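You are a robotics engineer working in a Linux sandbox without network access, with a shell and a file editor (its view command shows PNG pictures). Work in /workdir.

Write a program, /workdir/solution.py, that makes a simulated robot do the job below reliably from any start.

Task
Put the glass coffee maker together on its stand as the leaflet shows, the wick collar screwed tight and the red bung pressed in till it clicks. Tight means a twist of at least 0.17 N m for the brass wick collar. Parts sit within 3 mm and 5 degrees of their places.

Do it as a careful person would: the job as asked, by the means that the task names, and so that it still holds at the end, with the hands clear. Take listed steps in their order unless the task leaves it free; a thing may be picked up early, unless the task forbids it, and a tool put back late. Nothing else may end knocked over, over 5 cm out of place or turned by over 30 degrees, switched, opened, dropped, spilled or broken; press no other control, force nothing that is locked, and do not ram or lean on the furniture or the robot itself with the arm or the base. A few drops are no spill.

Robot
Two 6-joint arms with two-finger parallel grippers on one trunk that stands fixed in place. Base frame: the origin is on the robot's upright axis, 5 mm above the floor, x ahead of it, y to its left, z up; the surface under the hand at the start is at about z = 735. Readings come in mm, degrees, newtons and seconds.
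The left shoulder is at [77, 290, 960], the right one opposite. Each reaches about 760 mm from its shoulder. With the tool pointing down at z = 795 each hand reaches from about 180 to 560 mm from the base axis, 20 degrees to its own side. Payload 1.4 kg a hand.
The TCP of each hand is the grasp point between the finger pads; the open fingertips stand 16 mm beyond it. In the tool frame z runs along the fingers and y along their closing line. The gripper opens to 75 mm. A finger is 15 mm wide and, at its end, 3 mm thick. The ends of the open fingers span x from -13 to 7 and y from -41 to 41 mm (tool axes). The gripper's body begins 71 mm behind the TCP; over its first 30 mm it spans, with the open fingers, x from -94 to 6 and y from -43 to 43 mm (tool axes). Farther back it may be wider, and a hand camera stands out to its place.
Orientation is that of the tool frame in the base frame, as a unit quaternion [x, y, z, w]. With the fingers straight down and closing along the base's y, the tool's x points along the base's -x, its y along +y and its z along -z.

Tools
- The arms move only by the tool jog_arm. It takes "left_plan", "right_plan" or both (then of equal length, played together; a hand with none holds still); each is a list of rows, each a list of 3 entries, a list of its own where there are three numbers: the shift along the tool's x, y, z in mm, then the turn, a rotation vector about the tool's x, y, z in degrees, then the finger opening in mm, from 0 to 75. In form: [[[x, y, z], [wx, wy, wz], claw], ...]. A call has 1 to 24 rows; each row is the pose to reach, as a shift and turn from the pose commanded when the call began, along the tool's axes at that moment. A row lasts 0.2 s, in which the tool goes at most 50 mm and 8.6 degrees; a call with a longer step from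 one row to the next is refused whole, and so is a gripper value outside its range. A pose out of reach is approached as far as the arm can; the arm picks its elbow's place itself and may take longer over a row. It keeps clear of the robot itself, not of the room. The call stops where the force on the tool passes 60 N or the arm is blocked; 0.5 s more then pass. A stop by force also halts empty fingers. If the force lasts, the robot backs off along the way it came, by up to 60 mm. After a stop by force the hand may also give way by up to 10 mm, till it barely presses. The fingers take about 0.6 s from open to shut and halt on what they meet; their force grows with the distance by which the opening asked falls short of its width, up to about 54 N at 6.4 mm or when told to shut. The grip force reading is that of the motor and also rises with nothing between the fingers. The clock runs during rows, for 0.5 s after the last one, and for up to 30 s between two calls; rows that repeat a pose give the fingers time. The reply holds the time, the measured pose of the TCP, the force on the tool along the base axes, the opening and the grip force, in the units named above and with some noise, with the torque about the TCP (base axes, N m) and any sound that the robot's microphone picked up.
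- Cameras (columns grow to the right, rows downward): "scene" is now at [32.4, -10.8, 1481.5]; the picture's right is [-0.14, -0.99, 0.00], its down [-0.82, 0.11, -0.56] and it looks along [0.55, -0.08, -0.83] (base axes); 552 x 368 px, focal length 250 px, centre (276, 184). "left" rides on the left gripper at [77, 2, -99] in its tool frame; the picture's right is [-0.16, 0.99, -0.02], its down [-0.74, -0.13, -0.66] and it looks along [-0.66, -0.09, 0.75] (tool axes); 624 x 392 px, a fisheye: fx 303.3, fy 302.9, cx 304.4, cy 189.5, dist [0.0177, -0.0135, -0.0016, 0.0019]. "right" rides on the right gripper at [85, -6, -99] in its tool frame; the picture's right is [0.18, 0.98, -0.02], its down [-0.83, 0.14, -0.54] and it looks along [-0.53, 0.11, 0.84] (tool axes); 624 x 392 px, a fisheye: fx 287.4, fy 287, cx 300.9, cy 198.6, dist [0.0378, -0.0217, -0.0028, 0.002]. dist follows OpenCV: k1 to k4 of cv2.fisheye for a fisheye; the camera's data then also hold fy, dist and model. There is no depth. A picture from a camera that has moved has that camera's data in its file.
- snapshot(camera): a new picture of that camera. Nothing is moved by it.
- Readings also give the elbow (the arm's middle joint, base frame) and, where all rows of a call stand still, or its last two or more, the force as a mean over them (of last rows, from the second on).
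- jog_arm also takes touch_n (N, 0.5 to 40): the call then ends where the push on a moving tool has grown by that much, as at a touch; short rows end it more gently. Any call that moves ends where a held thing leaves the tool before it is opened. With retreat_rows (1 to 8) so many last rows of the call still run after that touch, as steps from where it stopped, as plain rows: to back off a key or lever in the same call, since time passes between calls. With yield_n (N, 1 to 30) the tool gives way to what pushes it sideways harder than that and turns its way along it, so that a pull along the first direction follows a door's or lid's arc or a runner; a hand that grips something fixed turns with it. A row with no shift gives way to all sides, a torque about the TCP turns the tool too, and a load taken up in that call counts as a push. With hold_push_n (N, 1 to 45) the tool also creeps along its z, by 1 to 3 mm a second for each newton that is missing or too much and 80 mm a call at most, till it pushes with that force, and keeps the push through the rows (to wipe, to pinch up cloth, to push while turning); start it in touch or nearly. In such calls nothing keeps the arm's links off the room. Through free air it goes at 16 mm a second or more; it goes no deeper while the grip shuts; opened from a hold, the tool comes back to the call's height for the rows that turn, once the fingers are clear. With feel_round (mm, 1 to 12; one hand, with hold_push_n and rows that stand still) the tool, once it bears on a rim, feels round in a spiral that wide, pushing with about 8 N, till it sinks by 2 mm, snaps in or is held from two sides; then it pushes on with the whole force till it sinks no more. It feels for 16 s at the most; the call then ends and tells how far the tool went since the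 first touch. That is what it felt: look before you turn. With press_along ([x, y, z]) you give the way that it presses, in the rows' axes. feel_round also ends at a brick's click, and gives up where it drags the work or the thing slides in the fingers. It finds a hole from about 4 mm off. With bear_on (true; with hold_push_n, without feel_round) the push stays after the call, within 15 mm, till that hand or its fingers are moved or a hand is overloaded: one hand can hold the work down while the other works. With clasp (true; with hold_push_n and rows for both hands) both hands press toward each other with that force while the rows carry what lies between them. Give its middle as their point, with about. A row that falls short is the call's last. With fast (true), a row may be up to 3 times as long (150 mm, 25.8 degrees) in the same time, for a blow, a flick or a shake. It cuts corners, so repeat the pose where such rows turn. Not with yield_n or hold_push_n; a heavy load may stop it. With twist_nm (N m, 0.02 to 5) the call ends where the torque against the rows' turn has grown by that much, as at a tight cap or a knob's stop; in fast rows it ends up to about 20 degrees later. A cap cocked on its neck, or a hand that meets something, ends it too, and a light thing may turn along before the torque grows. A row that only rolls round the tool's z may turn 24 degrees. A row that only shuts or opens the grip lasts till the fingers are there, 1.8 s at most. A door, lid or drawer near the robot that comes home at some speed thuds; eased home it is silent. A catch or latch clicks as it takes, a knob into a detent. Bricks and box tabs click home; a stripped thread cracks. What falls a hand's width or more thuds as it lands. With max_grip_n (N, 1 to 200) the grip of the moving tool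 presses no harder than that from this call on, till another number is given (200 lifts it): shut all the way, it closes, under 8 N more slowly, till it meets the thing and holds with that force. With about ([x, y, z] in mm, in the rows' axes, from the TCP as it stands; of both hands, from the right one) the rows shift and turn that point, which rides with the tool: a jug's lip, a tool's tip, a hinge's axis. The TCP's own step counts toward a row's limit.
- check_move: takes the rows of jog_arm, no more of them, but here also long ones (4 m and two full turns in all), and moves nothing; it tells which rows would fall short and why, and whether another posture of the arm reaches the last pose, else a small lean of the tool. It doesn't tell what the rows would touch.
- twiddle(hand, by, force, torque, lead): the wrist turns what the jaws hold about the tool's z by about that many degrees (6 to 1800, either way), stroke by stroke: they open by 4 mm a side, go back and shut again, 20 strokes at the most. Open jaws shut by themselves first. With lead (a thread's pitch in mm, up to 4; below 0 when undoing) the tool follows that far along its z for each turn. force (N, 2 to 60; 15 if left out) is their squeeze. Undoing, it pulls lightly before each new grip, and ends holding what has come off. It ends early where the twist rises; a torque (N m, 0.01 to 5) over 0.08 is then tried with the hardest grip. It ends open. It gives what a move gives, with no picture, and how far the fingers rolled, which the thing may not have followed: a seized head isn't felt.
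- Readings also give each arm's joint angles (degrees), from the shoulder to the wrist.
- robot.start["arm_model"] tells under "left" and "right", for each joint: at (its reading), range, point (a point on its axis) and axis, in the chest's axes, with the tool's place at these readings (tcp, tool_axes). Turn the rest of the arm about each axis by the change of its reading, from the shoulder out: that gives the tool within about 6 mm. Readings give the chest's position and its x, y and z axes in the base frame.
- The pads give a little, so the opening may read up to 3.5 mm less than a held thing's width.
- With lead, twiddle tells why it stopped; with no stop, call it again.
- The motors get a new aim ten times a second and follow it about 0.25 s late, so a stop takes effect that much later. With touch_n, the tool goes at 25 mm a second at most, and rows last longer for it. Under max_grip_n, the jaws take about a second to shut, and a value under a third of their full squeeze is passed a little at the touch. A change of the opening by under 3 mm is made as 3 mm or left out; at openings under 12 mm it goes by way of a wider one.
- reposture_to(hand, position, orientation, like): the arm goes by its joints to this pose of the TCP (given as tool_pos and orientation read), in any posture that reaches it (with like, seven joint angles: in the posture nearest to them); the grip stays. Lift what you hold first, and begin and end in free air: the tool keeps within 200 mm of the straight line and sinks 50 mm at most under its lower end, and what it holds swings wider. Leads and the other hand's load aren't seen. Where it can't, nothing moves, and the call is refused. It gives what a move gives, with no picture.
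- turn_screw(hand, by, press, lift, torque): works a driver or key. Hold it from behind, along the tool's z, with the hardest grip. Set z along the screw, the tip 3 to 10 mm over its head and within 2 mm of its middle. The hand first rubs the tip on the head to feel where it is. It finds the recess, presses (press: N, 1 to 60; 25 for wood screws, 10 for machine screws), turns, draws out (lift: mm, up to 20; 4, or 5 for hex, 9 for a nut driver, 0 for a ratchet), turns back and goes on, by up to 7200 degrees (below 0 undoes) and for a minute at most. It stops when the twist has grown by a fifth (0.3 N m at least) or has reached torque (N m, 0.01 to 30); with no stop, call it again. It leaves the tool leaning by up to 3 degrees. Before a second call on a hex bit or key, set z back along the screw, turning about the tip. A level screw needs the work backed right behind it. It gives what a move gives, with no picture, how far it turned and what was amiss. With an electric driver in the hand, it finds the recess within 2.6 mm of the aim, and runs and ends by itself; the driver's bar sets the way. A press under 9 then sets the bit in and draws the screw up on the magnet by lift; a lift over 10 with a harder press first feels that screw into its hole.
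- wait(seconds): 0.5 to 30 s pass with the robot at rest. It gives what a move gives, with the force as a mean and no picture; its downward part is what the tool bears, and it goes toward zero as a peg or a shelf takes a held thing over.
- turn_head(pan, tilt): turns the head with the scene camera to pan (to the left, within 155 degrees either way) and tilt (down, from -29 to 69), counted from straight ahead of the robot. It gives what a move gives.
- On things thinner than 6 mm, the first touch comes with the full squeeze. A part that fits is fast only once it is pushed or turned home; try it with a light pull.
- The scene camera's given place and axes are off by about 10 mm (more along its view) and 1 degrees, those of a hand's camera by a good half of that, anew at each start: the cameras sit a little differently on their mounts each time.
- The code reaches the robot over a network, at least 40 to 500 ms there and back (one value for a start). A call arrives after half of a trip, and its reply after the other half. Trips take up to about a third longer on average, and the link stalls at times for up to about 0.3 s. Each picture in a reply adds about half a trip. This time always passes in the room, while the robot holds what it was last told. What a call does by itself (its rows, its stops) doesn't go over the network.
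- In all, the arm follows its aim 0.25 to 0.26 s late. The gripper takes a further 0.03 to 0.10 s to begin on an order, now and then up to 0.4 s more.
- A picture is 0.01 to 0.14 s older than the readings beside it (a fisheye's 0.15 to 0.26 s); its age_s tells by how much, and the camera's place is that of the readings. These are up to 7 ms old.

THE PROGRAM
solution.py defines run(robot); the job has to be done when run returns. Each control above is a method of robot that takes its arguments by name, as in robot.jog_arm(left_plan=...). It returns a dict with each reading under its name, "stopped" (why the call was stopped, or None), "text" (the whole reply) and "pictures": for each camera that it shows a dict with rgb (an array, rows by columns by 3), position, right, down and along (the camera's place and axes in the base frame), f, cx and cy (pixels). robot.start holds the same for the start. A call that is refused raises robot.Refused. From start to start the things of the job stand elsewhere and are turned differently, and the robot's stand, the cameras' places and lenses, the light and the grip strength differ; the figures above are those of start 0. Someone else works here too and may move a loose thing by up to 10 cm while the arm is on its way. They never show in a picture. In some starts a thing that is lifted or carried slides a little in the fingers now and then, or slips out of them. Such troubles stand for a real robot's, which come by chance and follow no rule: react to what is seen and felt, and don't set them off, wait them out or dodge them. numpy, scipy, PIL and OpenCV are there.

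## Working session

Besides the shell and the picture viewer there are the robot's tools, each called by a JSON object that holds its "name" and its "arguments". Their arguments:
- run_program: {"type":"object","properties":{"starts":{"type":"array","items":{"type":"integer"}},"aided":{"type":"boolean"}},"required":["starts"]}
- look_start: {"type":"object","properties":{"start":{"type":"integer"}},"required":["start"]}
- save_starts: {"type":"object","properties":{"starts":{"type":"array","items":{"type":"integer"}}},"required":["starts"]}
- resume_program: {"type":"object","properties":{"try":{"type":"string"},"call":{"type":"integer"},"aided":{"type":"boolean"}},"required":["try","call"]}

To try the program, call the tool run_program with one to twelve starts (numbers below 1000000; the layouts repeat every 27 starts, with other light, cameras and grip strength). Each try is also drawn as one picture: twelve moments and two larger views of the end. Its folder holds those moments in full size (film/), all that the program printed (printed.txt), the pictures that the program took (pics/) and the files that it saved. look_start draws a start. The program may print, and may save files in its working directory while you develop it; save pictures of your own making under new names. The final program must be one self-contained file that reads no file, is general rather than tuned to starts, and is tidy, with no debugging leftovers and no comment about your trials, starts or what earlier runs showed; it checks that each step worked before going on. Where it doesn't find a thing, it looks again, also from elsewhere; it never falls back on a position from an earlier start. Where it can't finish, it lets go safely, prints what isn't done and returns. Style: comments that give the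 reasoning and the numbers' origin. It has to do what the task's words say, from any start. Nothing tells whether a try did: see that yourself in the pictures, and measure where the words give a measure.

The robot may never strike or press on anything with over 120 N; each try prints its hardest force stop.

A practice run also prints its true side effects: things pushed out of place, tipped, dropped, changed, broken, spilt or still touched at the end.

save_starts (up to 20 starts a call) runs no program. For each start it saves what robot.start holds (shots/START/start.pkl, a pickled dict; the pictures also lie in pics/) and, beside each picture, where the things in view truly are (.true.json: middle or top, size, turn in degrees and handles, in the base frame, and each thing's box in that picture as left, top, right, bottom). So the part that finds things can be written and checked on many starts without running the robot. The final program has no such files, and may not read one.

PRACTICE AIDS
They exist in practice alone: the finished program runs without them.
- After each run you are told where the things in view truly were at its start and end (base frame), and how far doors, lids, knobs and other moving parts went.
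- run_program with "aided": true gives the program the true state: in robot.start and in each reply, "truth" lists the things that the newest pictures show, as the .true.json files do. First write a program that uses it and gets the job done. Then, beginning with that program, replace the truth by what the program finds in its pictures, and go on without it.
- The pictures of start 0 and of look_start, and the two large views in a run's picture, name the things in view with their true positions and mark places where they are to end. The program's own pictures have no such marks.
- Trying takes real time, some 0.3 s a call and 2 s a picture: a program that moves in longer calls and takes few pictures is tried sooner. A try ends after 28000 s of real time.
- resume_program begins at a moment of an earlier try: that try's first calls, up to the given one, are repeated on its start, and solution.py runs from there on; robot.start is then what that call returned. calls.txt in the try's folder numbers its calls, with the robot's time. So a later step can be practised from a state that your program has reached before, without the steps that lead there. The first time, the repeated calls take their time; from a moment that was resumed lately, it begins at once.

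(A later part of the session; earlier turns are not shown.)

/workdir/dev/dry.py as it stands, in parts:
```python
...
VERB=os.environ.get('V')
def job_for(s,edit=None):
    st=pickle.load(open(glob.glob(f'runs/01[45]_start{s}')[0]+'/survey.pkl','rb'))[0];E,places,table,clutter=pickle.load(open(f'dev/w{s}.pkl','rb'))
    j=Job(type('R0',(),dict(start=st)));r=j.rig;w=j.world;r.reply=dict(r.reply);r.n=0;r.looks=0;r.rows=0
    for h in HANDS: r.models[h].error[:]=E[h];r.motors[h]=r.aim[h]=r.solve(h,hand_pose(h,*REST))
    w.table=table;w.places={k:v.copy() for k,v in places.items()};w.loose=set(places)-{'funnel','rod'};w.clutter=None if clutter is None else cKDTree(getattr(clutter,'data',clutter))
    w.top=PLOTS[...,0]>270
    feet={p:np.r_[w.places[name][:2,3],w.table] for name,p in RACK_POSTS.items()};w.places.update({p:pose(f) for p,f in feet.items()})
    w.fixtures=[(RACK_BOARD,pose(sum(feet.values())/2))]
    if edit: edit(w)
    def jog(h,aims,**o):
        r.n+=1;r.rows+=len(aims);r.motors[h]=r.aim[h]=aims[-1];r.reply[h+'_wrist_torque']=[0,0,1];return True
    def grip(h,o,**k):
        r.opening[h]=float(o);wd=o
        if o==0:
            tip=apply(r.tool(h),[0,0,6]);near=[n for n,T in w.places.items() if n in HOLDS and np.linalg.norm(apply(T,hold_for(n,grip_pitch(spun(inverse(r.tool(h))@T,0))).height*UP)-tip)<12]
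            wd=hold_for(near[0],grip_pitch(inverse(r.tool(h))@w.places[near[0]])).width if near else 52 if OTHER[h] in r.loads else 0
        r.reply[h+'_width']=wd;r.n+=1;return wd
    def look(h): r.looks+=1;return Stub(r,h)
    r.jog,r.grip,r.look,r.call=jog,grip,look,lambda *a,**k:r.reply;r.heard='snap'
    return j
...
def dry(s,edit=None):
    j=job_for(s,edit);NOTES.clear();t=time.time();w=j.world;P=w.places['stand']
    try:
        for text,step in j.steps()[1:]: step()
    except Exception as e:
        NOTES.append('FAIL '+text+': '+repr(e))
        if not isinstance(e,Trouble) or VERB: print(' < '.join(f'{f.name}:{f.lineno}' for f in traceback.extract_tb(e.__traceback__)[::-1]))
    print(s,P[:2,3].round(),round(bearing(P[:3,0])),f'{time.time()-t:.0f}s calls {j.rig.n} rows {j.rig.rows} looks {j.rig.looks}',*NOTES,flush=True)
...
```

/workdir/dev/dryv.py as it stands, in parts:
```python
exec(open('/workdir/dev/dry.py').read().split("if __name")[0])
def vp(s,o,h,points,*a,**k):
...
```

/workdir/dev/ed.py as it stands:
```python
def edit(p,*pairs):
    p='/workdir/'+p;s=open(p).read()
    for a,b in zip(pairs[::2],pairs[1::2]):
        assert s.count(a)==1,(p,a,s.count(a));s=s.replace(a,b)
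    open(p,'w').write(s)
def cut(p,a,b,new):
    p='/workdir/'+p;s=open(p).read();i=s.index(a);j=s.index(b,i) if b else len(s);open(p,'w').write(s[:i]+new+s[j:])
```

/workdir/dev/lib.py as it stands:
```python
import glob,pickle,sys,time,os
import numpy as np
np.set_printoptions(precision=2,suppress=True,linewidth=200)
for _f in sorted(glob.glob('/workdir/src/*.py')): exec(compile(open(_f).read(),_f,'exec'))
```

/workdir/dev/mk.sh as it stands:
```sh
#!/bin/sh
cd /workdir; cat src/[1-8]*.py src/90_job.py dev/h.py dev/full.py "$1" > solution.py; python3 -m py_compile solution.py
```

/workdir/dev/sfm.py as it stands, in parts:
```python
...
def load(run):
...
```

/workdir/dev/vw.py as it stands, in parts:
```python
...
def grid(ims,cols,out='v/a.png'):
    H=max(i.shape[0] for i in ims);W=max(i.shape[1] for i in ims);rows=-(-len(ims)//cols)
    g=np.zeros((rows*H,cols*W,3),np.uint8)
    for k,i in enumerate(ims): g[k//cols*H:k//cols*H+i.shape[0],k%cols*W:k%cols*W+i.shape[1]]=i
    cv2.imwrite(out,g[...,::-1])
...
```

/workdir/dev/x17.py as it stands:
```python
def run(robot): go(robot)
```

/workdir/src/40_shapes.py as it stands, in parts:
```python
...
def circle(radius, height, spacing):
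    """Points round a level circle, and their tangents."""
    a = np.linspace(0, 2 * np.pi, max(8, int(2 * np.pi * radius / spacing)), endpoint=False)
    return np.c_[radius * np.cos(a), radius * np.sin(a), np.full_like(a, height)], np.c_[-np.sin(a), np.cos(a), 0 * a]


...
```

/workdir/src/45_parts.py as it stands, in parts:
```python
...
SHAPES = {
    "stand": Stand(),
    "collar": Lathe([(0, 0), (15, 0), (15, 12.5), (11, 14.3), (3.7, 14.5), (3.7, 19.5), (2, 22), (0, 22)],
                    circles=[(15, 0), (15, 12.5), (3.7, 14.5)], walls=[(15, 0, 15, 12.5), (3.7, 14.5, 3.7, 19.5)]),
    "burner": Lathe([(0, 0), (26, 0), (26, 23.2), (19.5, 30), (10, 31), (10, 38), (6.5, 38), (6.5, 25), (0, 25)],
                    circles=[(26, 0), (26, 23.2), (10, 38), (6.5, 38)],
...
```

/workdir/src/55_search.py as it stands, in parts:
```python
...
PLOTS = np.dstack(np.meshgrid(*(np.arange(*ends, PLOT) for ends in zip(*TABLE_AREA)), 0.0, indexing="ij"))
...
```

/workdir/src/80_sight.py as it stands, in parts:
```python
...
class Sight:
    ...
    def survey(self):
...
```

{"name": "run_program", "arguments": {"starts": [14,41,68], "aided": true}}

```text
start 14: the program ran to its end; ended at 121 s after 72 calls; force stops 0; side effects: none; picture: runs/043_start14/film.png
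truly, at the start (base frame, mm): coffee maker stand middle [550.0, 161.0, 794.0], turned -74.0 degrees; copper spirit burner middle [357.0, 49.0, 768.0], turned -58.0 degrees; glass globe middle [365.0, 338.0, 811.0], turned -40.0 degrees; glass funnel middle [765.0, -54.0, 860.0], turned -44.0 degrees; blue filter rod middle [700.0, 8.0, 815.0], turned -44.0 degrees; black funnel lid middle [586.0, -134.0, 766.0], turned -86.0 degrees; brass wick collar middle [365.0, 188.0, 760.0], turned -72.0 degrees; red rubber bung middle [246.0, 295.0, 762.0], turned -22.0 degrees; leaflet middle [466.0, 549.0, 882.0], turned -58.0 degrees
truly, at the end (base frame, mm): coffee maker stand middle [550.0, 161.0, 794.0], turned -74.0 degrees; copper spirit burner middle [357.0, 49.0, 768.0], turned -58.0 degrees; glass globe middle [365.0, 338.0, 811.0], turned -40.0 degrees; glass funnel middle [765.0, -54.0, 860.0], turned -44.0 degrees; blue filter rod middle [700.0, 8.0, 815.0], turned -44.0 degrees; black funnel lid middle [586.0, -134.0, 766.0], turned -86.0 degrees; brass wick collar middle [365.0, 188.0, 760.0], turned -72.0 degrees; red rubber bung middle [246.0, 295.0, 762.0], turned -22.0 degrees; leaflet middle [466.0, 549.0, 882.0], turned -58.0 degrees

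start 41: the program ran to its end; ended at 90 s after 72 calls; force stops 0; side effects: none; picture: runs/043_start41/film.png
truly, at the start (base frame, mm): coffee maker stand middle [550.0, 161.0, 794.0], turned -74.0 degrees; copper spirit burner middle [357.0, 49.0, 768.0], turned -58.0 degrees; glass globe middle [364.0, 338.0, 811.0], turned -40.0 degrees; glass funnel middle [765.0, -54.0, 860.0], turned -44.0 degrees; blue filter rod middle [700.0, 9.0, 815.0], turned -44.0 degrees; black funnel lid middle [586.0, -134.0, 766.0], turned -86.0 degrees; brass wick collar middle [365.0, 188.0, 760.0], turned -72.0 degrees; red rubber bung middle [246.0, 295.0, 762.0], turned -22.0 degrees; leaflet middle [465.0, 549.0, 882.0], turned -58.0 degrees
truly, at the end (base frame, mm): coffee maker stand middle [550.0, 161.0, 794.0], turned -74.0 degrees; copper spirit burner middle [357.0, 49.0, 768.0], turned -58.0 degrees; glass globe middle [364.0, 338.0, 811.0], turned -40.0 degrees; glass funnel middle [765.0, -54.0, 860.0], turned -44.0 degrees; blue filter rod middle [700.0, 9.0, 815.0], turned -44.0 degrees; black funnel lid middle [586.0, -134.0, 766.0], turned -86.0 degrees; brass wick collar middle [365.0, 188.0, 760.0], turned -72.0 degrees; red rubber bung middle [246.0, 295.0, 762.0], turned -22.0 degrees; leaflet middle [465.0, 549.0, 882.0], turned -58.0 degrees

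start 68: the program ran to its end; ended at 108 s after 72 calls; force stops 0; side effects: none; picture: runs/043_start68/film.png
truly, at the start (base frame, mm): coffee maker stand middle [550.0, 161.0, 794.0], turned -74.0 degrees; copper spirit burner middle [357.0, 49.0, 768.0], turned -58.0 degrees; glass globe middle [364.0, 338.0, 811.0], turned -40.0 degrees; glass funnel middle [765.0, -54.0, 860.0], turned -44.0 degrees; blue filter rod middle [700.0, 9.0, 815.0], turned -44.0 degrees; black funnel lid middle [586.0, -134.0, 766.0], turned -86.0 degrees; brass wick collar middle [365.0, 188.0, 760.0], turned -72.0 degrees; red rubber bung middle [246.0, 295.0, 762.0], turned -22.0 degrees; leaflet middle [465.0, 549.0, 882.0], turned -58.0 degrees
truly, at the end (base frame, mm): coffee maker stand middle [550.0, 161.0, 794.0], turned -74.0 degrees; copper spirit burner middle [357.0, 49.0, 768.0], turned -58.0 degrees; glass globe middle [364.0, 338.0, 811.0], turned -40.0 degrees; glass funnel middle [765.0, -54.0, 860.0], turned -44.0 degrees; blue filter rod middle [700.0, 9.0, 815.0], turned -44.0 degrees; black funnel lid middle [586.0, -134.0, 766.0], turned -86.0 degrees; brass wick collar middle [365.0, 188.0, 760.0], turned -72.0 degrees; red rubber bung middle [246.0, 295.0, 762.0], turned -22.0 degrees; leaflet middle [465.0, 549.0, 882.0], turned -58.0 degrees
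```

```bash
cd /workdir && for s in 14 41 68; do grep -v truth runs/043_start$s/dbg.txt | cut -c1-420; done
python3 - <<'E'
exec(open('dev/ed.py').read())
edit('dev/dry.py','''def job_for(s,edit=None):
    st=pickle.load(open(glob.glob(f'runs/01[45]_start{s}')[0]+'/survey.pkl','rb'))[0];E,places,table,clutter=pickle.load(open(f'dev/w{s}.pkl','rb'))
''','''def job_for(s,edit=None):
    top=None
    if s<14: st=pickle.load(open(glob.glob(f'runs/01[45]_start{s}')[0]+'/survey.pkl','rb'))[0];E,places,table,clutter=pickle.load(open(f'dev/w{s}.pkl','rb'))
    else:
        d=pickle.load(open(sorted(glob.glob(f'runs/*_start{s}/state_step0.pkl'))[-1],'rb'));st,E,table,clutter,top=d['start'],d['err'],d['table'],d['clutter'],d['top'];places={k:v for k,v in d['places'].items() if k not in('tube','socket')}
''','''    w.top=PLOTS[...,0]>270
''','''    w.top=PLOTS[...,0]>270 if top is None else top
''')
E
python3 - <<'E'
exec(open('/workdir/dev/vw.py').read())
ims=[]
for s in (14,41,68):
    d=pickle.load(open(f'runs/043_start{s}/state_step0.pkl','rb'))
    im=np.dstack([d['top']*160]*3).astype(np.uint8);im=cv2.resize(im,None,fx=2,fy=2,interpolation=0)
    px=lambda p:(int((p[1]+600)/2),int((p[0]-180)/2))
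    for n,T in d['places'].items(): cv2.circle(im,px(T[:3,3]),int(min(SHAPES[n].radius,60)/2),(255,0,0),1)
    for p in d['clutter']: cv2.circle(im,px(p),1,(0,255,0),-1)
    print(d['clutter'][:,2].max())
    ims.append(im[::-1,::-1])
grid(ims,2)
E
V=1 python3 dev/dry.py 14
```

```text
2 4s >tour
== mark step0 call 72
   time 120.6
{'stand': [554.3, 164.4, 749.9], 'collar': [357.4, 187.7, 749.6], 'lid': [578.6, -134.0, 749.5], 'bung': [238.9, 295.0, 749.4], 'burner': [349.4, 49.6, 749.6], 'funnel': [758.5, -53.5, 764.4], 'globe': [357.4, 338.5, 749.4], 'rod': [693.3, 7.8, 766.5], 'tube': [758.5, -53.5, 749.5], 'socket': [693.3, 7.8, 749.5]}
2 4s >tour
== mark step0 call 72
   time 90.0
{'stand': [556.8, 165.4, 749.0], 'lid': [582.3, -133.2, 748.5], 'collar': [360.1, 188.1, 748.7], 'bung': [241.6, 295.2, 748.4], 'burner': [352.9, 49.8, 748.7], 'funnel': [762.1, -51.3, 763.4], 'globe': [359.5, 339.0, 748.4], 'rod': [696.1, 9.4, 765.6], 'tube': [762.1, -51.3, 748.6], 'socket': [696.1, 9.4, 748.6]}
2 4s >tour
== mark step0 call 72
   time 108.0
{'stand': [556.7, 165.9, 748.2], 'lid': [581.5, -133.6, 748.1], 'collar': [359.7, 188.7, 748.3], 'bung': [240.9, 295.9, 748.1], 'burner': [352.1, 49.9, 748.1], 'funnel': [761.1, -51.7, 763.2], 'globe': [359.3, 340.2, 748.1], 'rod': [696.4, 9.2, 765.1], 'tube': [761.1, -51.7, 748.2], 'socket': [696.4, 9.2, 748.2]}
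1016.0647268136727
1008.1545057735366
1016.6922420247558
The wick collar holds a twist of 1.00 N m.
The bung has clicked.
14 [554. 164.] 16 35s calls 252 rows 2082 looks 111 collar:l0(34) put380,100 lamp:r50(22) push:l bung:r44(21) put400,80 globe:l50(34) bung:l36(34) funnel:r86(30) rod:l62(28) drop14 lid:l50(27)
```

View /workdir/v/a.png

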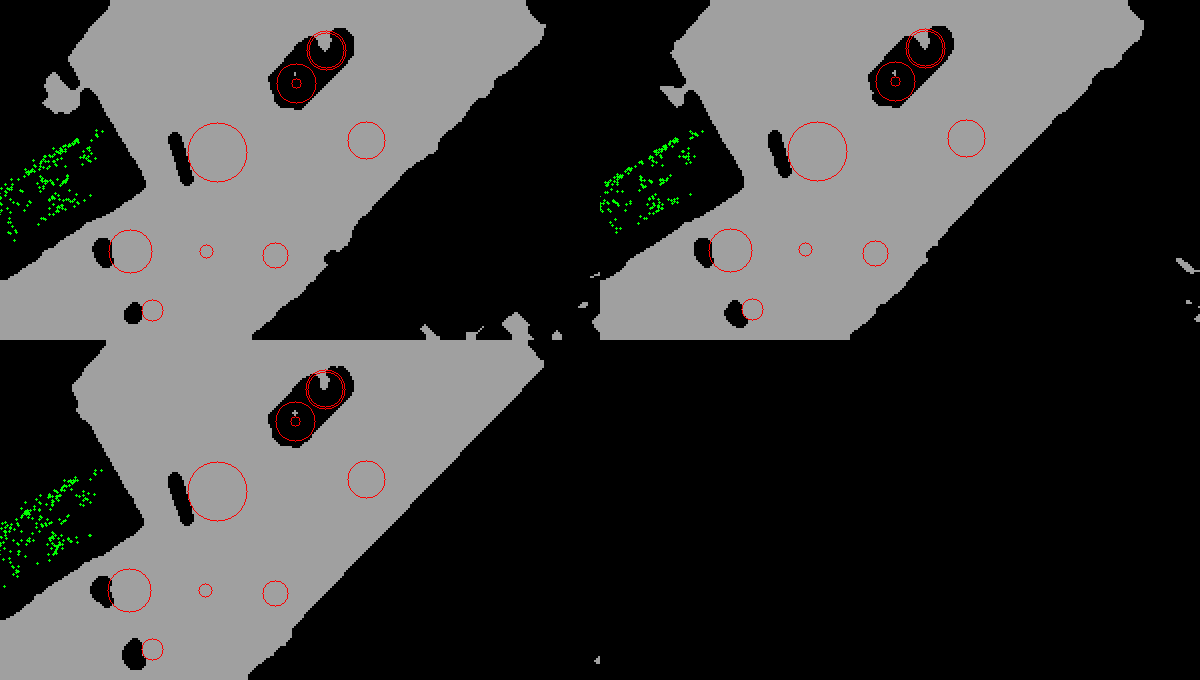

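```bash
cd /workdir && sh dev/mk.sh dev/x17.py
```

```text
(no output)
```

{"name": "run_program", "arguments": {"starts": [14,41,68,15,16,17,18,22], "aided": true}}

```text
start 14: the program ran to its end; ended at 1844 s after 876 calls; force stops 0; side effects: none; picture: runs/044_start14/film.png
truly, at the start (base frame, mm): coffee maker stand middle [550.0, 161.0, 794.0], turned -74.0 degrees; copper spirit burner middle [357.0, 49.0, 768.0], turned -58.0 degrees; glass globe middle [365.0, 338.0, 811.0], turned -40.0 degrees; glass funnel middle [765.0, -54.0, 860.0], turned -44.0 degrees; blue filter rod middle [700.0, 8.0, 815.0], turned -44.0 degrees; black funnel lid middle [586.0, -134.0, 766.0], turned -86.0 degrees; brass wick collar middle [365.0, 188.0, 760.0], turned -72.0 degrees; red rubber bung middle [246.0, 295.0, 762.0], turned -22.0 degrees; leaflet middle [466.0, 549.0, 882.0], turned -58.0 degrees
truly, at the end (base frame, mm): coffee maker stand middle [551.0, 161.0, 794.0], turned -74.0 degrees; copper spirit burner middle [562.0, 165.0, 782.0], turned -166.0 degrees; glass globe middle [562.0, 165.0, 887.0], turned -74.0 degrees; glass funnel middle [562.0, 164.0, 958.0], turned 4.0 degrees; blue filter rod middle [562.0, 165.0, 998.0], turned -42.0 degrees; black funnel lid middle [561.0, 164.0, 1065.0], turned -61.0 degrees; brass wick collar middle [562.0, 165.0, 804.0], turned 160.0 degrees; red rubber bung middle [562.0, 165.0, 949.0], turned -57.0 degrees; leaflet middle [466.0, 549.0, 882.0], turned -58.0 degrees
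The wick collar holds a twist of 0.43 N m.
The bung has clicked.
Putting the filter rod into the funnel: the rod sticks in the funnel
Putting the filter rod into the funnel: the rod sticks in the funnel

start 41: the program ran to its end; ended at 1201 s after 730 calls; force stops 0; side effects: none; picture: runs/044_start41/film.png
truly, at the start (base frame, mm): coffee maker stand middle [550.0, 161.0, 794.0], turned -74.0 degrees; copper spirit burner middle [357.0, 49.0, 768.0], turned -58.0 degrees; glass globe middle [364.0, 338.0, 811.0], turned -40.0 degrees; glass funnel middle [765.0, -54.0, 860.0], turned -44.0 degrees; blue filter rod middle [700.0, 9.0, 815.0], turned -44.0 degrees; black funnel lid middle [586.0, -134.0, 766.0], turned -86.0 degrees; brass wick collar middle [365.0, 188.0, 760.0], turned -72.0 degrees; red rubber bung middle [246.0, 295.0, 762.0], turned -22.0 degrees; leaflet middle [465.0, 549.0, 882.0], turned -58.0 degrees
truly, at the end (base frame, mm): coffee maker stand middle [550.0, 161.0, 794.0], turned -74.0 degrees; copper spirit burner middle [562.0, 165.0, 782.0], turned -45.0 degrees; glass globe middle [562.0, 165.0, 887.0], turned -78.0 degrees; glass funnel middle [561.0, 165.0, 958.0], turned -27.0 degrees; blue filter rod middle [561.0, 164.0, 998.0], turned -57.0 degrees; black funnel lid middle [563.0, 165.0, 1065.0], turned -61.0 degrees; brass wick collar middle [562.0, 165.0, 804.0], turned -79.0 degrees; red rubber bung middle [562.0, 165.0, 949.0], turned -70.0 degrees; leaflet middle [465.0, 549.0, 882.0], turned -58.0 degrees
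The wick collar holds a twist of 0.36 N m.
The bung has clicked.

start 68: the program ran to its end; ended at 1924 s after 999 calls; force stops 0; side effects: none; picture: runs/044_start68/film.png
truly, at the start (base frame, mm): coffee maker stand middle [550.0, 161.0, 794.0], turned -74.0 degrees; copper spirit burner middle [357.0, 49.0, 768.0], turned -58.0 degrees; glass globe middle [364.0, 338.0, 811.0], turned -40.0 degrees; glass funnel middle [765.0, -54.0, 860.0], turned -44.0 degrees; blue filter rod middle [700.0, 9.0, 815.0], turned -44.0 degrees; black funnel lid middle [586.0, -134.0, 766.0], turned -86.0 degrees; brass wick collar middle [365.0, 188.0, 760.0], turned -72.0 degrees; red rubber bung middle [246.0, 295.0, 762.0], turned -22.0 degrees; leaflet middle [465.0, 549.0, 882.0], turned -58.0 degrees
truly, at the end (base frame, mm): coffee maker stand middle [550.0, 161.0, 794.0], turned -74.0 degrees; copper spirit burner middle [562.0, 165.0, 782.0], turned -136.0 degrees; glass globe middle [563.0, 165.0, 887.0], turned -79.0 degrees; glass funnel middle [563.0, 165.0, 958.0], turned -19.0 degrees; blue filter rod middle [563.0, 165.0, 998.0], turned -49.0 degrees; black funnel lid middle [563.0, 164.0, 1065.0], turned -61.0 degrees; brass wick collar middle [562.0, 165.0, 804.0], turned -169.0 degrees; red rubber bung middle [563.0, 165.0, 949.0], turned -74.0 degrees; leaflet middle [465.0, 549.0, 882.0], turned -58.0 degrees
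The wick collar holds a twist of 0.45 N m.
Setting the globe into the ring: the globe does not find the way into the stand
Setting the globe into the ring: the globe does not find the way into the stand
Setting the globe into the ring: cannot see the globe over the stand
Setting the globe into the ring: the globe does not find the way into the stand
The bung has clicked.

start 15: the program ran to its end; ended at 1165 s after 627 calls; force stops 0; side effects: none; picture: runs/044_start15/film.png
truly, at the start (base frame, mm): coffee maker stand middle [487.0, -69.0, 788.0], turned -84.0 degrees; copper spirit burner middle [340.0, 78.0, 762.0], turned -86.0 degrees; glass globe middle [564.0, 266.0, 805.0], turned -110.0 degrees; glass funnel middle [554.0, -337.0, 854.0], turned -90.0 degrees; blue filter rod middle [554.0, -248.0, 809.0], turned -90.0 degrees; black funnel lid middle [389.0, -276.0, 760.0], turned -88.0 degrees; brass wick collar middle [491.0, 77.0, 754.0], turned -110.0 degrees; red rubber bung middle [440.0, 164.0, 756.0], turned -121.0 degrees
truly, at the end (base frame, mm): coffee maker stand middle [487.0, -69.0, 788.0], turned -84.0 degrees; copper spirit burner middle [499.0, -67.0, 776.0], turned 34.0 degrees; glass globe middle [499.0, -68.0, 881.0], turned -147.0 degrees; glass funnel middle [499.0, -67.0, 952.0], turned -57.0 degrees; blue filter rod middle [499.0, -68.0, 991.0], turned -61.0 degrees; black funnel lid middle [498.0, -67.0, 1058.0], turned -34.0 degrees; brass wick collar middle [499.0, -67.0, 798.0], turned -77.0 degrees; red rubber bung middle [499.0, -68.0, 942.0], turned -144.0 degrees
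The wick collar holds a twist of 0.38 N m.
The bung has clicked.

start 16: the program ran to its end; ended at 1224 s after 672 calls; force stops 0; side effects: none; picture: runs/044_start16/film.png
truly, at the start (base frame, mm): coffee maker stand middle [467.0, -76.0, 783.0], turned -66.0 degrees; copper spirit burner middle [415.0, 87.0, 757.0], turned -80.0 degrees; glass globe middle [465.0, 203.0, 800.0], turned -73.0 degrees; glass funnel middle [488.0, -367.0, 849.0], turned -96.0 degrees; blue filter rod middle [497.0, -278.0, 804.0], turned -96.0 degrees; black funnel lid middle [310.0, -253.0, 755.0], turned -114.0 degrees; brass wick collar middle [369.0, 229.0, 749.0], turned -80.0 degrees; red rubber bung middle [580.0, 131.0, 751.0], turned -93.0 degrees
truly, at the end (base frame, mm): coffee maker stand middle [467.0, -76.0, 783.0], turned -66.0 degrees; copper spirit burner middle [479.0, -71.0, 771.0], turned -111.0 degrees; glass globe middle [478.0, -71.0, 876.0], turned -101.0 degrees; glass funnel middle [479.0, -71.0, 947.0], turned -56.0 degrees; blue filter rod middle [478.0, -72.0, 987.0], turned -73.0 degrees; black funnel lid middle [478.0, -72.0, 1053.0], turned -89.0 degrees; brass wick collar middle [479.0, -71.0, 793.0], turned -50.0 degrees; red rubber bung middle [478.0, -71.0, 937.0], turned -118.0 degrees
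The wick collar holds a twist of 0.36 N m.
The bung has clicked.

start 17: the program ran to its end; ended at 1181 s after 622 calls; force stops 0; side effects: none; picture: runs/044_start17/film.png
truly, at the start (base frame, mm): coffee maker stand middle [518.0, -71.0, 781.0], turned -67.0 degrees; copper spirit burner middle [306.0, 77.0, 755.0], turned -93.0 degrees; glass globe middle [516.0, 175.0, 798.0], turned -126.0 degrees; glass funnel middle [525.0, -349.0, 847.0], turned -91.0 degrees; blue filter rod middle [526.0, -259.0, 802.0], turned -91.0 degrees; black funnel lid middle [369.0, -265.0, 753.0], turned -88.0 degrees; brass wick collar middle [448.0, 117.0, 747.0], turned -119.0 degrees; red rubber bung middle [362.0, 172.0, 749.0], turned -48.0 degrees
truly, at the end (base frame, mm): coffee maker stand middle [518.0, -71.0, 781.0], turned -67.0 degrees; copper spirit burner middle [529.0, -65.0, 769.0], turned 128.0 degrees; glass globe middle [530.0, -67.0, 874.0], turned -148.0 degrees; glass funnel middle [529.0, -67.0, 945.0], turned -55.0 degrees; blue filter rod middle [529.0, -67.0, 985.0], turned -77.0 degrees; black funnel lid middle [529.0, -68.0, 1051.0], turned -97.0 degrees; brass wick collar middle [529.0, -65.0, 791.0], turned 145.0 degrees; red rubber bung middle [530.0, -67.0, 935.0], turned -80.0 degrees
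The wick collar holds a twist of 0.39 N m.
The bung has clicked.

start 18: the program ran to its end; ended at 1153 s after 630 calls; force stops 0; side effects: none; picture: runs/044_start18/film.png
truly, at the start (base frame, mm): coffee maker stand middle [493.0, 23.0, 791.0], turned -56.0 degrees; copper spirit burner middle [345.0, 143.0, 765.0], turned -70.0 degrees; glass globe middle [468.0, 312.0, 808.0], turned -61.0 degrees; glass funnel middle [510.0, -262.0, 857.0], turned -88.0 degrees; blue filter rod middle [506.0, -172.0, 812.0], turned -88.0 degrees; black funnel lid middle [318.0, -183.0, 763.0], turned -86.0 degrees; brass wick collar middle [530.0, 204.0, 757.0], turned -106.0 degrees; red rubber bung middle [277.0, 291.0, 759.0], turned -99.0 degrees; leaflet middle [705.0, 361.0, 879.0], turned -84.0 degrees
truly, at the end (base frame, mm): coffee maker stand middle [493.0, 23.0, 791.0], turned -56.0 degrees; copper spirit burner middle [503.0, 30.0, 779.0], turned 152.0 degrees; glass globe middle [503.0, 29.0, 884.0], turned -94.0 degrees; glass funnel middle [503.0, 28.0, 955.0], turned -54.0 degrees; blue filter rod middle [503.0, 29.0, 995.0], turned -63.0 degrees; black funnel lid middle [504.0, 29.0, 1061.0], turned -55.0 degrees; brass wick collar middle [503.0, 30.0, 801.0], turned 173.0 degrees; red rubber bung middle [503.0, 29.0, 945.0], turned -130.0 degrees
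The wick collar holds a twist of 0.47 N m.
The bung has clicked.

start 22: the program ran to its end; ended at 1147 s after 668 calls; force stops 0; side effects: none; picture: runs/044_start22/film.png
truly, at the start (base frame, mm): coffee maker stand middle [492.0, -29.0, 785.0], turned -108.0 degrees; copper spirit burner middle [330.0, 0.0, 759.0], turned -74.0 degrees; glass globe middle [526.0, 290.0, 803.0], turned -110.0 degrees; glass funnel middle [548.0, -316.0, 851.0], turned -91.0 degrees; blue filter rod middle [550.0, -226.0, 806.0], turned -91.0 degrees; black funnel lid middle [412.0, -204.0, 758.0], turned -93.0 degrees; brass wick collar middle [560.0, 118.0, 751.0], turned -99.0 degrees; red rubber bung middle [326.0, 163.0, 754.0], turned -102.0 degrees
truly, at the end (base frame, mm): coffee maker stand middle [492.0, -29.0, 785.0], turned -108.0 degrees; copper spirit burner middle [503.0, -34.0, 773.0], turned -137.0 degrees; glass globe middle [503.0, -33.0, 879.0], turned -145.0 degrees; glass funnel middle [504.0, -33.0, 949.0], turned -59.0 degrees; blue filter rod middle [504.0, -34.0, 989.0], turned -67.0 degrees; black funnel lid middle [504.0, -33.0, 1056.0], turned -77.0 degrees; brass wick collar middle [503.0, -34.0, 795.0], turned -174.0 degrees; red rubber bung middle [503.0, -33.0, 940.0], turned -132.0 degrees
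The wick collar holds a twist of 0.44 N m.
The bung has clicked.
```

```bash
cd /workdir && awk '/mark step7/,/mark step8/' runs/044_start14/dbg.txt | grep -v -E '\^funnel|truth' | cut -c1-150 | head -70
```

```text
== mark step7 call 660
   time 1403.1
660 1403s >assemble rod
660 1403s >fetch rod [556.6 164.7 946.9]
662 1412s >pick rod Plan(score=28.5, hand='left', pitch=62)
665 1426s >review left [687.8   8.3 859.9]
665 1426s >close_on left rod -9.777542620877448
     fit rod      [667] d [-1.  -0.2 -0.6] rot [-0.2  0.1 -0. ] share 0.79 n 103
     fit rod      [667] d [-1.6 -0.1 -0.5] rot [-0.2  0.  -0. ] share 0.83 n 105
     fit rod      [670] d [ 1.   1.4 -0.8] rot [-0.  0. -0.] share 0.68 n 115
     fit rod      [670] d [ 1.4  1.3 -0.8] rot [-0.  0. -0.] share 0.68 n 115
   closed True 13.0 | true [700.0, 8.0] foot 767.0 tilt 0
     lift F 0.0 [-0.3  0.3 -3.2] z 860 ang 0.3
     lift F 0.6 [1.  0.8 0.3] z 864 ang 0.2
     lift F 0.6 [0.9 1.  0.5] z 885 ang 0.5
     lift F 0.5 [ 0.6 -0.4  0.2] z 905 ang 0.6
680 1453s >measure_grip left
     fit rod      [682] d [-0.7 -0.  -1.1] rot [-0.1  0.1  0.1] share 0.68 n 140
     fit rod      [682] d [-0.7 -0.1 -1.2] rot [-0.1  0.6  0.2] share 0.69 n 140
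   grip None [694.8   6.5 810.7] lean 0.5 | true [701.0, 8.0] foot 812.0 tilt 0
682 1454s >insert left Seat(host='funnel', height=86.5, entry=105.5, mouth=140.0, push=0, lean=22)
682 1454s >bring left [556.6 164.7 946.9]
684 1465s >measure_grip left
     fit rod      [686] d [ 0.4 -0.1 -0.5] rot [-0.1  0.4  0.2] share 0.79 n 144
     fit rod      [686] d [-0.2 -0.  -0. ] rot [-0.1  2.7  0.2] share 0.80 n 139
   grip None [ 497.9  180.3 1079. ] lean 21.7 | true [488.0, 184.0] foot 1077.0 tilt 22
687 1469s >measure_grip left
     fit rod      [689] d [ 0.1 -0.  -0.2] rot [-0.   0.2  0. ] share 0.82 n 144
     fit rod      [689] d [-0.3 -0.   0.1] rot [-0.   1.6  0. ] share 0.83 n 144
   grip None [ 553.4  164.6 1069.2] lean 21.4 | true [544.0, 168.0] foot 1067.0 tilt 22
689 1471s >review left [556.6 164.7 946.9]
689 1471s >enter left Seat(host='funnel', height=86.5, entry=105.5, mouth=140.0, push=0, lean=22) -15.249555385802452
690 1474s >line_up left Seat(host='funnel', height=86.5, entry=105.5, mouth=140.0, push=0, lean=22) -15.249555385802452
690 1474s >watch right
     fit rod      [693, 696] d [ 1.7 -4.   1.8] rot [-0.3 -0.6 -0. ] share 0.95 n 141
     fit rod      [703] d [-0.4  0.1 -0.1] rot [-0.  -0.1 -0. ] share 0.95 n 77
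   ease in rod [ 0.3 -0.8  1.6] | true [547.0, 170.0] foot 1043.0 tilt 17
707 1510s >lower left Seat(host='funnel', height=86.5, entry=105.5, mouth=140.0, push=0, lean=22) -15.249555385802452
     lift F 0.0 [ 1.   0.  -0.7] z 1068 ang 0.2
     lift F 0.1 [ 1.1 -0.   1.2] z 1089 ang 0.5
     lift F -0.1 [ 0.9 -0.4  1.5] z 1111 ang 0.3
     lift F -0.4 [-1.2  0.8 -3.1] z 1127 ang 0.6
     lift F 0.2 [0.3 0.3 4.1] z 1135 ang 0.8
     lift F -0.6 [-0.3 -0.1 -3.9] z 1151 ang 1.0
     lift F 0.2 [-0.5  0.2  1.4] z 1157 ang 0.3
TROUBLE 717 Trouble('the rod sticks in the funnel') lower < insert < assemble < <lambda>
== mark trouble1 call 717
   time 1530.0
717 1530s >recover the rod sticks in the funnel
717 1530s >measure_grip left
     fit rod      [719] d [ 0.1 -0.  -0.1] rot [-0.   0.2  0. ] share 0.80 n 145
     fit rod      [719] d [-0.5 -0.   0.5] rot [-0.   1.7  0. ] share 0.81 n 141
   grip None [ 553.4  167.8 1071.4] lean 21.3 | true [544.0, 171.0] foot 1070.0 tilt 22
719 1532s >refresh
     fit lid      [722, 724] d [-0.6 -1.4 -1.1] rot [-0. -0.  0.] share 0.79 n 96
     fit lid      [722, 724] d [-1.6 -2.3 -0.5] rot [-0. -0.  0.] share 0.80 n 96
     fit stand    [722, 724] d [ 1.4 -1.6 -0.1] rot [-0.   0.  -0.4] share 0.78 n 167
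     fit stand    [722, 724] d [ 1.5 -2.2  0.1] rot [-0.   0.  -0.5] share 0.81 n 165
724 1542s >assemble rod
724 1542s >fetch rod [556.6 164.7 946.9]
724 1542s >insert left Seat(host='funnel', height=86.5, entry=105.5, mouth=140.0, push=0, lean=22)
724 1542s >bring left [556.6 164.7 946.9]
725 1546s >measure_grip left
     fit rod      [727] d [ 0. -0.  0.] rot [-0.   0.1  0. ] share 0.81 n 144
     fit rod      [727] d [-0.4 -0.   0.5] rot [-0.   1.2 -0. ] share 0.81 n 144
   grip None [ 500.2  182.2 1075. ] lean 21.5 | true [491.0, 186.0] foot 1074.0 tilt 22
728 1552s >measure_grip left
     fit rod      [730] d [-0. -0.  0.] rot [-0.  0.  0.] share 0.81 n 144
     fit rod      [730] d [-0.6 -0.   0.6] rot [-0.   1.4  0. ] share 0.81 n 142
   grip None [ 554.4  167.6 1073.9] lean 21.8 | true [545.0, 171.0] foot 1072.0 tilt 23
```

```bash
cd /workdir && awk '/mark step3/,/mark step4/' runs/044_start68/dbg.txt | grep -v -E 'truth' | cut -c1-130 | sed -n '8,62p'; grep "ease in globe" runs/044_start68/dbg.txt
```

```text
     fit globe    [341] d [ 0.6 -0.3 -1.2] rot [ 0. -0. -0.] share 0.53 n 326
     fit globe    [341] d [ 0.8 -0.3 -1.2] rot [ 0. -0.  0.] share 0.53 n 330
     fit globe    [344] d [ 1.6 -0.  -0.2] rot [ 0. -0. -0.] share 0.54 n 369
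     fit globe    [344] d [ 1.7 -0.  -0.2] rot [ 0. -0. -0.] share 0.54 n 369
   closed True 42.8 | true [365.0, 338.0] foot 749.0 tilt 0
     lift F 0.0 [-2.   0.3 -3.2] z 859 ang 0.6
     lift F 0.6 [-3.4  0.5 -3.9] z 859 ang 1.0
     lift F 1.4 [-3.6  0.3 -3.8] z 859 ang 1.0
     lift F 2.2 [-3.3 -0.1 -4. ] z 859 ang 1.1
     lift F 3.0 [-1.7 -0.1 -2.3] z 861 ang 0.6
     lift F 3.4 [-0.6  0.  -1.9] z 879 ang 0.1
     lift F 3.8 [-0.5  0.5 -0.4] z 893 ang 0.1
353 695s >measure_grip left
     fit globe    [355] d [ 0.1 -0.1 -0.3] rot [ 0.2 -0.7 -0.2] share 0.58 n 312
     fit globe    [355] d [ 0.2 -0.  -0.5] rot [ 0.2 -0.9 -0.2] share 0.58 n 313
   grip None [362.3 339.2 783.1] lean 0.7 | true [364.0, 338.0] foot 782.0 tilt 0
355 696s >insert left Seat(host='stand', height=75.5, entry=8.5, mouth=12.0, push=2, lean=0)
355 696s >bring left [558.8 165.  824.5]
356 701s >measure_grip left
     fit globe    [358] d [ 0.2  0.2 -0.4] rot [-0.1 -0.1  0.1] share 0.59 n 312
     fit globe    [358] d [ 0.9  0.1 -0.8] rot [ 0.1  0.8 -0.1] share 0.58 n 312
   grip None [512.6 179.2 886.6] lean 0.7 | true [516.0, 177.0] foot 883.0 tilt 2
359 705s >measure_grip left
     fit globe    [361] d [-0.  -0.1 -0.1] rot [ 0.1 -0.3 -0.1] share 0.55 n 313
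     fit globe    [361] d [ 0.  -0.1 -0.2] rot [ 0.1 -0.4 -0.1] share 0.53 n 314
   grip None [556.3 166.1 849. ] lean 0.4 | true [559.0, 164.0] foot 845.0 tilt 2
361 706s >review left [558.8 165.  824.5]
     fit bung     [363, 365] d [ 0.3 -0.5 -0.4] rot [ 0. -0. -0.] share 0.69 n 61
     fit bung     [363, 365] d [ 0.2 -0.9 -0.2] rot [ 0. -0. -0.] share 0.74 n 61
365 710s >enter left Seat(host='stand', height=75.5, entry=8.5, mouth=12.0, push=2, lean=0) -15.13236761306608
366 713s >line_up left Seat(host='stand', height=75.5, entry=8.5, mouth=12.0, push=2, lean=0) -15.13236761306608
366 713s >watch right
     fit ^stand   [371] d [-3.1 -0.2 -0.1] rot [-0.  0. -0.] share 0.60 n 313
     fit ^stand   [371] d [-1.9 -0.1 -0.2] rot [-0.  0. -0.] share 0.60 n 314
     fit ^stand   [371] d [-1.2  0.4  0.7] rot [-0.  0. -0.] share 0.59 n 315
     fit ^stand   [376] d [ 0.6 -3.7  0.3] rot [-0. -0. -0.] share 0.41 n 360
     fit ^stand   [376] d [ 0.7 -2.8  0.2] rot [-0. -0. -0.] share 0.41 n 360
     fit ^stand   [376] d [ 0.5 -1.6  0.7] rot [-0. -0. -0.] share 0.41 n 357
     fit ^stand   [378] d [1.2 0.2 0.9] rot [-0.  0. -0.] share 0.88 n 17
     fit ^stand   [378] d [1.1 0.3 0.9] rot [-0.  0. -0.] share 0.78 n 18
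     fit ^stand   [378] d [ 0. -0. -0.] rot [ 0. -0. -0.] share 0.78 n 18
     fit globe    [376, 371] d [-3.4  0.8 -2.2] rot [0.4 1.5 0. ] share 0.50 n 604
     fit ^stand   [385] d [ 0.5 -3.8  0.3] rot [-0. -0. -0.] share 0.45 n 361
     fit ^stand   [385] d [ 0.6 -2.8  0.2] rot [-0. -0. -0.] share 0.46 n 360
     fit ^stand   [385] d [ 0.6 -1.4  0.6] rot [-0. -0. -0.] share 0.50 n 357
     fit ^stand   [387] d [0. 0. 0.] rot [0. 0. 0.] share 0.00 n 0
     fit ^stand   [387] d [0. 0. 0.] rot [0. 0. 0.] share 0.00 n 0
     fit ^stand   [387] d [0. 0. 0.] rot [0. 0. 0.] share 0.00 n 0
     fit globe    [385] d [-0.5  1.5 -0.4] rot [-0.2  0.2 -0. ] share 0.62 n 350
   ease in globe [4.9 1.4 7.2] | true [568.0, 164.0] foot 833.0 tilt 2
389 765s >line_up left Seat(host='stand', height=75.5, entry=8.5, mouth=12.0, push=2, lean=0) -15.13236761306608
389 765s >watch right
     fit ^stand   [392] d [-0.4 -0.8  0.8] rot [-0. -0. -0.] share 0.58 n 369
     fit ^stand   [392] d [-0.3 -0.3  0.8] rot [-0. -0. -0.] share 0.58 n 369
     fit ^stand   [392] d [ 0.2 -0.1  0.1] rot [-0. -0. -0.] share 0.58 n 365
   ease in globe [4.9 1.4 7.2] | true [568.0, 164.0] foot 833.0 tilt 2
   ease in globe [ 5.5 -2.3  7.2] | true [569.0, 162.0] foot 832.0 tilt 2
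   ease in globe [ 5.4 -1.8  6.9] | true [568.0, 162.0] foot 832.0 tilt 1
   ease in globe [ 5.6 -0.3  7.1] | true [569.0, 164.0] foot 832.0 tilt 2
   ease in globe [ 5.  -2.3  7. ] | true [568.0, 159.0] foot 832.0 tilt 2
   ease in globe [ 4.8 -4.4  7. ] | true [568.0, 159.0] foot 831.0 tilt 2
   ease in globe [ 4.8 -1.4  7.5] | true [569.0, 164.0] foot 833.0 tilt 1
   ease in globe [ 6.5 -1.4  7.9] | true [570.0, 164.0] foot 832.0 tilt 2
   ease in globe [3.1 1.  7.3] | true [568.0, 166.0] foot 833.0 tilt 1
   ease in globe [ 6.9 -2.2  7.4] | true [571.0, 164.0] foot 832.0 tilt 2
   ease in globe [ 6.1 -1.7  7.7] | true [570.0, 163.0] foot 833.0 tilt 1
   ease in globe [ 6.1 -2.1  7.8] | true [569.0, 162.0] foot 833.0 tilt 2
   ease in globe [ 6.3 -2.   7. ] | true [570.0, 162.0] foot 833.0 tilt 1
   ease in globe [ 5.3 -2.1  7.8] | true [570.0, 164.0] foot 832.0 tilt 2
   ease in globe [-1.3  0.   1.1] | true [563.0, 164.0] foot 826.0 tilt 0
```

```bash
cd /workdir && cat dev/sv.py dev/kv.py; awk '/mark step3/,/mark step4/' runs/044_start68/dbg.txt | grep -E 'fit globe +\[[0-9]+, |ease in|TROUBLE' | cut -c1-130; python3 dev/sv.py 044_start68 371 376 378 385
```

```text
# python3 dev/sv.py RUN view view ... : all fits in which these views take part
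exec(open('dev/kv.py').read().split("if __name")[0])
nos=[int(a) for a in sys.argv[2:]];M,V,F,L=keep2(sys.argv[1],nos);ims=[]
for no in nos:
    last={f[1]:f for f in F if any(s[0]==no for s in f[7])}
    for n,f in last.items():
        _,n,level,start,spread,pivot,T,S=f;sh=SHAPES[n.strip('^')];sh2=Upper(sh,level) if level else sh
        if level: sh2.radius=sh.radius
        for k,fr,o in S:
            if k==no: ims.append(lab(overlay(V[no],[(sh2,fr@T)],1.6*sh.radius*300/np.linalg.norm(apply(fr@T,[0,0,sh.height])-V[no].T[:3,3]) if level and n!='^stand' else None,[(SHAPES[a],b) for a,b in o],320),f'{n} v{no}'))
grid(ims,4)
exec(open('/workdir/dev/vw.py').read())
def pic(p): return p if p['rgb'].ndim==3 else dict(p,rgb=cv2.imdecode(p['rgb'],1)[...,::-1])
def keep(run):
    first,E,K,L=pickle.load(open(f'runs/{run}/keep.pkl','rb'));M={h:ArmModel(first,h) for h in HANDS}
    for h in HANDS: M[h].error[:]=E[h]
    V={k[1]:View(k[2],pic(k[3]),M,k[4],k[5],k[6]) for k in K if k[0]=='view'}
    return M,V,[k for k in K if k[0]=='fit'],L
def keep2(run,nos):
    first,E,K,L=pickle.load(open(f'runs/{run}/keep.pkl','rb'));M={h:ArmModel(first,h) for h in HANDS}
    for h in HANDS: M[h].error[:]=E[h]
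    V={k[1]:View(k[2],pic(k[3]),M,k[4],k[5],k[6]) for k in K if k[0]=='view' and k[1] in nos}
    return M,V,[k for k in K if k[0]=='fit'],L
def showfits(run,sel=None,out='v/a.png',cols=4,size=380,half=None,dots=True):
    M,V,F,L=keep(run);ims=[]
    for i,f in enumerate(F):
        if sel is not None and i not in sel and i-len(F) not in sel: continue
        _,n,level,start,spread,pivot,T,S=f;sh=SHAPES[n.strip('^')];sh2=Upper(sh,level) if level else sh
        if level: sh2.radius=sh.radius
        for no,fr,o in S:
            if no in V: ims.append(lab(overlay(V[no],[(sh2,fr@T)],half,[(SHAPES[a],b) for a,b in o],size,dots),f'{i} {n} v{no}'))
    grid(ims,cols,out)
def rig_of(path):
    d=pickle.load(open(path,'rb'));w=World();r=Rig(type('R0',(),dict(start=d['start'])),w);r.reply=d['reply']
    for h in HANDS: r.models[h].error[:]=d['err'][h]
    for k,v in d['rig'].items(): setattr(r,k,v)
    w.table,w.places,w.loose=d['table'],d['places'],d['loose'];w.fixtures=[(cylinder(a,b),T) for a,b,T in d['fixtures']];w.clutter=None if d['clutter'] is None else cKDTree(d['clutter'])
    if 'tube' not in w.places and w.fixtures: w.places['tube'],w.places['socket']=w.fixtures[0][1],w.fixtures[1][1];w.fixtures=[(RACK_BOARD,w.fixtures[3][1])]
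    w.top=d.get('top');S=Sight(r);return r,S,Handler(r,S)
if __name__=='__main__' and len(sys.argv)>1: showfits(sys.argv[1],[int(a) for a in sys.argv[2:]] or None)
     fit globe    [376, 371] d [-3.4  0.8 -2.2] rot [0.4 1.5 0. ] share 0.50 n 604
   ease in globe [4.9 1.4 7.2] | true [568.0, 164.0] foot 833.0 tilt 2
     fit globe    [395, 392] d [-0.7 -1.4  0. ] rot [ 0.4 -0.2  0. ] share 0.57 n 595
   ease in globe [ 5.5 -2.3  7.2] | true [569.0, 162.0] foot 832.0 tilt 2
     fit globe    [408, 411] d [ 0.4  0.8 -1.4] rot [-0.3  0.1 -0. ] share 0.49 n 539
   ease in globe [ 5.4 -1.8  6.9] | true [568.0, 162.0] foot 832.0 tilt 1
     fit globe    [431, 426] d [-0.6  0.4  0. ] rot [-0.2  0.  -0. ] share 0.55 n 582
   ease in globe [ 5.6 -0.3  7.1] | true [569.0, 164.0] foot 832.0 tilt 2
TROUBLE 441 Trouble('the globe does not find the way into the stand') enter < insert < assemble < <lambda>
     fit globe    [467, 464] d [-1.9  0.4 -2. ] rot [ 0.2  0.3 -0. ] share 0.54 n 597
   ease in globe [ 5.  -2.3  7. ] | true [568.0, 159.0] foot 832.0 tilt 2
     fit globe    [488, 485] d [-0.8 -3.   0.2] rot [-0.2 -0.1 -0. ] share 0.56 n 620
   ease in globe [ 4.8 -4.4  7. ] | true [568.0, 159.0] foot 831.0 tilt 2
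     fit globe    [502, 505] d [-1.4 -1.9 -0.1] rot [-0.9 -0.3 -0. ] share 0.53 n 613
   ease in globe [ 4.8 -1.4  7.5] | true [569.0, 164.0] foot 833.0 tilt 1
     fit globe    [527, 524] d [-0.3 -0.1 -0.3] rot [-0.  0. -0.] share 0.53 n 584
   ease in globe [ 6.5 -1.4  7.9] | true [570.0, 164.0] foot 832.0 tilt 2
TROUBLE 536 Trouble('the globe does not find the way into the stand') enter < insert < assemble < <lambda>
     fit globe    [562, 559] d [-2.7 -1.5 -1.4] rot [ 0.1 -0.2 -0. ] share 0.56 n 660
   ease in globe [3.1 1.  7.3] | true [568.0, 166.0] foot 833.0 tilt 1
     fit globe    [575, 581] d [-0.3 -0.7 -0.4] rot [0.4 0.6 0. ] share 0.56 n 614
   ease in globe [ 6.9 -2.2  7.4] | true [571.0, 164.0] foot 832.0 tilt 2
TROUBLE 604 Trouble('cannot see the globe over the stand') line_up < enter < insert < assemble < <lambda>
     fit globe    [632, 627] d [-4.3 -0.7 -2. ] rot [1.  1.6 0. ] share 0.53 n 649
   ease in globe [ 6.1 -1.7  7.7] | true [570.0, 163.0] foot 833.0 tilt 1
     fit globe    [649, 645] d [-0.3  0.3 -0.9] rot [-0.4  0.3 -0. ] share 0.53 n 613
   ease in globe [ 6.1 -2.1  7.8] | true [569.0, 162.0] foot 833.0 tilt 2
     fit globe    [665, 661] d [-0.3  0.4 -1. ] rot [-0.4 -0.1 -0. ] share 0.53 n 613
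   ease in globe [ 6.3 -2.   7. ] | true [570.0, 162.0] foot 833.0 tilt 1
     fit globe    [681, 685] d [-0.8 -1.5  0.1] rot [0.5 0.2 0. ] share 0.56 n 659
   ease in globe [ 5.3 -2.1  7.8] | true [570.0, 164.0] foot 832.0 tilt 2
TROUBLE 694 Trouble('the globe does not find the way into the stand') enter < insert < assemble < <lambda>
     fit globe    [720, 717] d [-3.5  0.4 -2.2] rot [ 0.8  1.7 -0. ] share 0.54 n 594
   ease in globe [-1.3  0.   1.1] | true [563.0, 164.0] foot 826.0 tilt 0
     fit globe    [746, 743] d [ 0.7 -1.4  2.2] rot [-0.2 -0.9  0. ] share 0.33 n 519
     fit globe    [746, 743, 750, 753] d [-1.1 -2.1  0.4] rot [-1.   0.3  0. ] share 0.39 n 1206
     fit globe    [743, 750, 753] d [-1.6 -1.1  0.4] rot [-0.4  0.5  0. ] share 0.36 n 970
```

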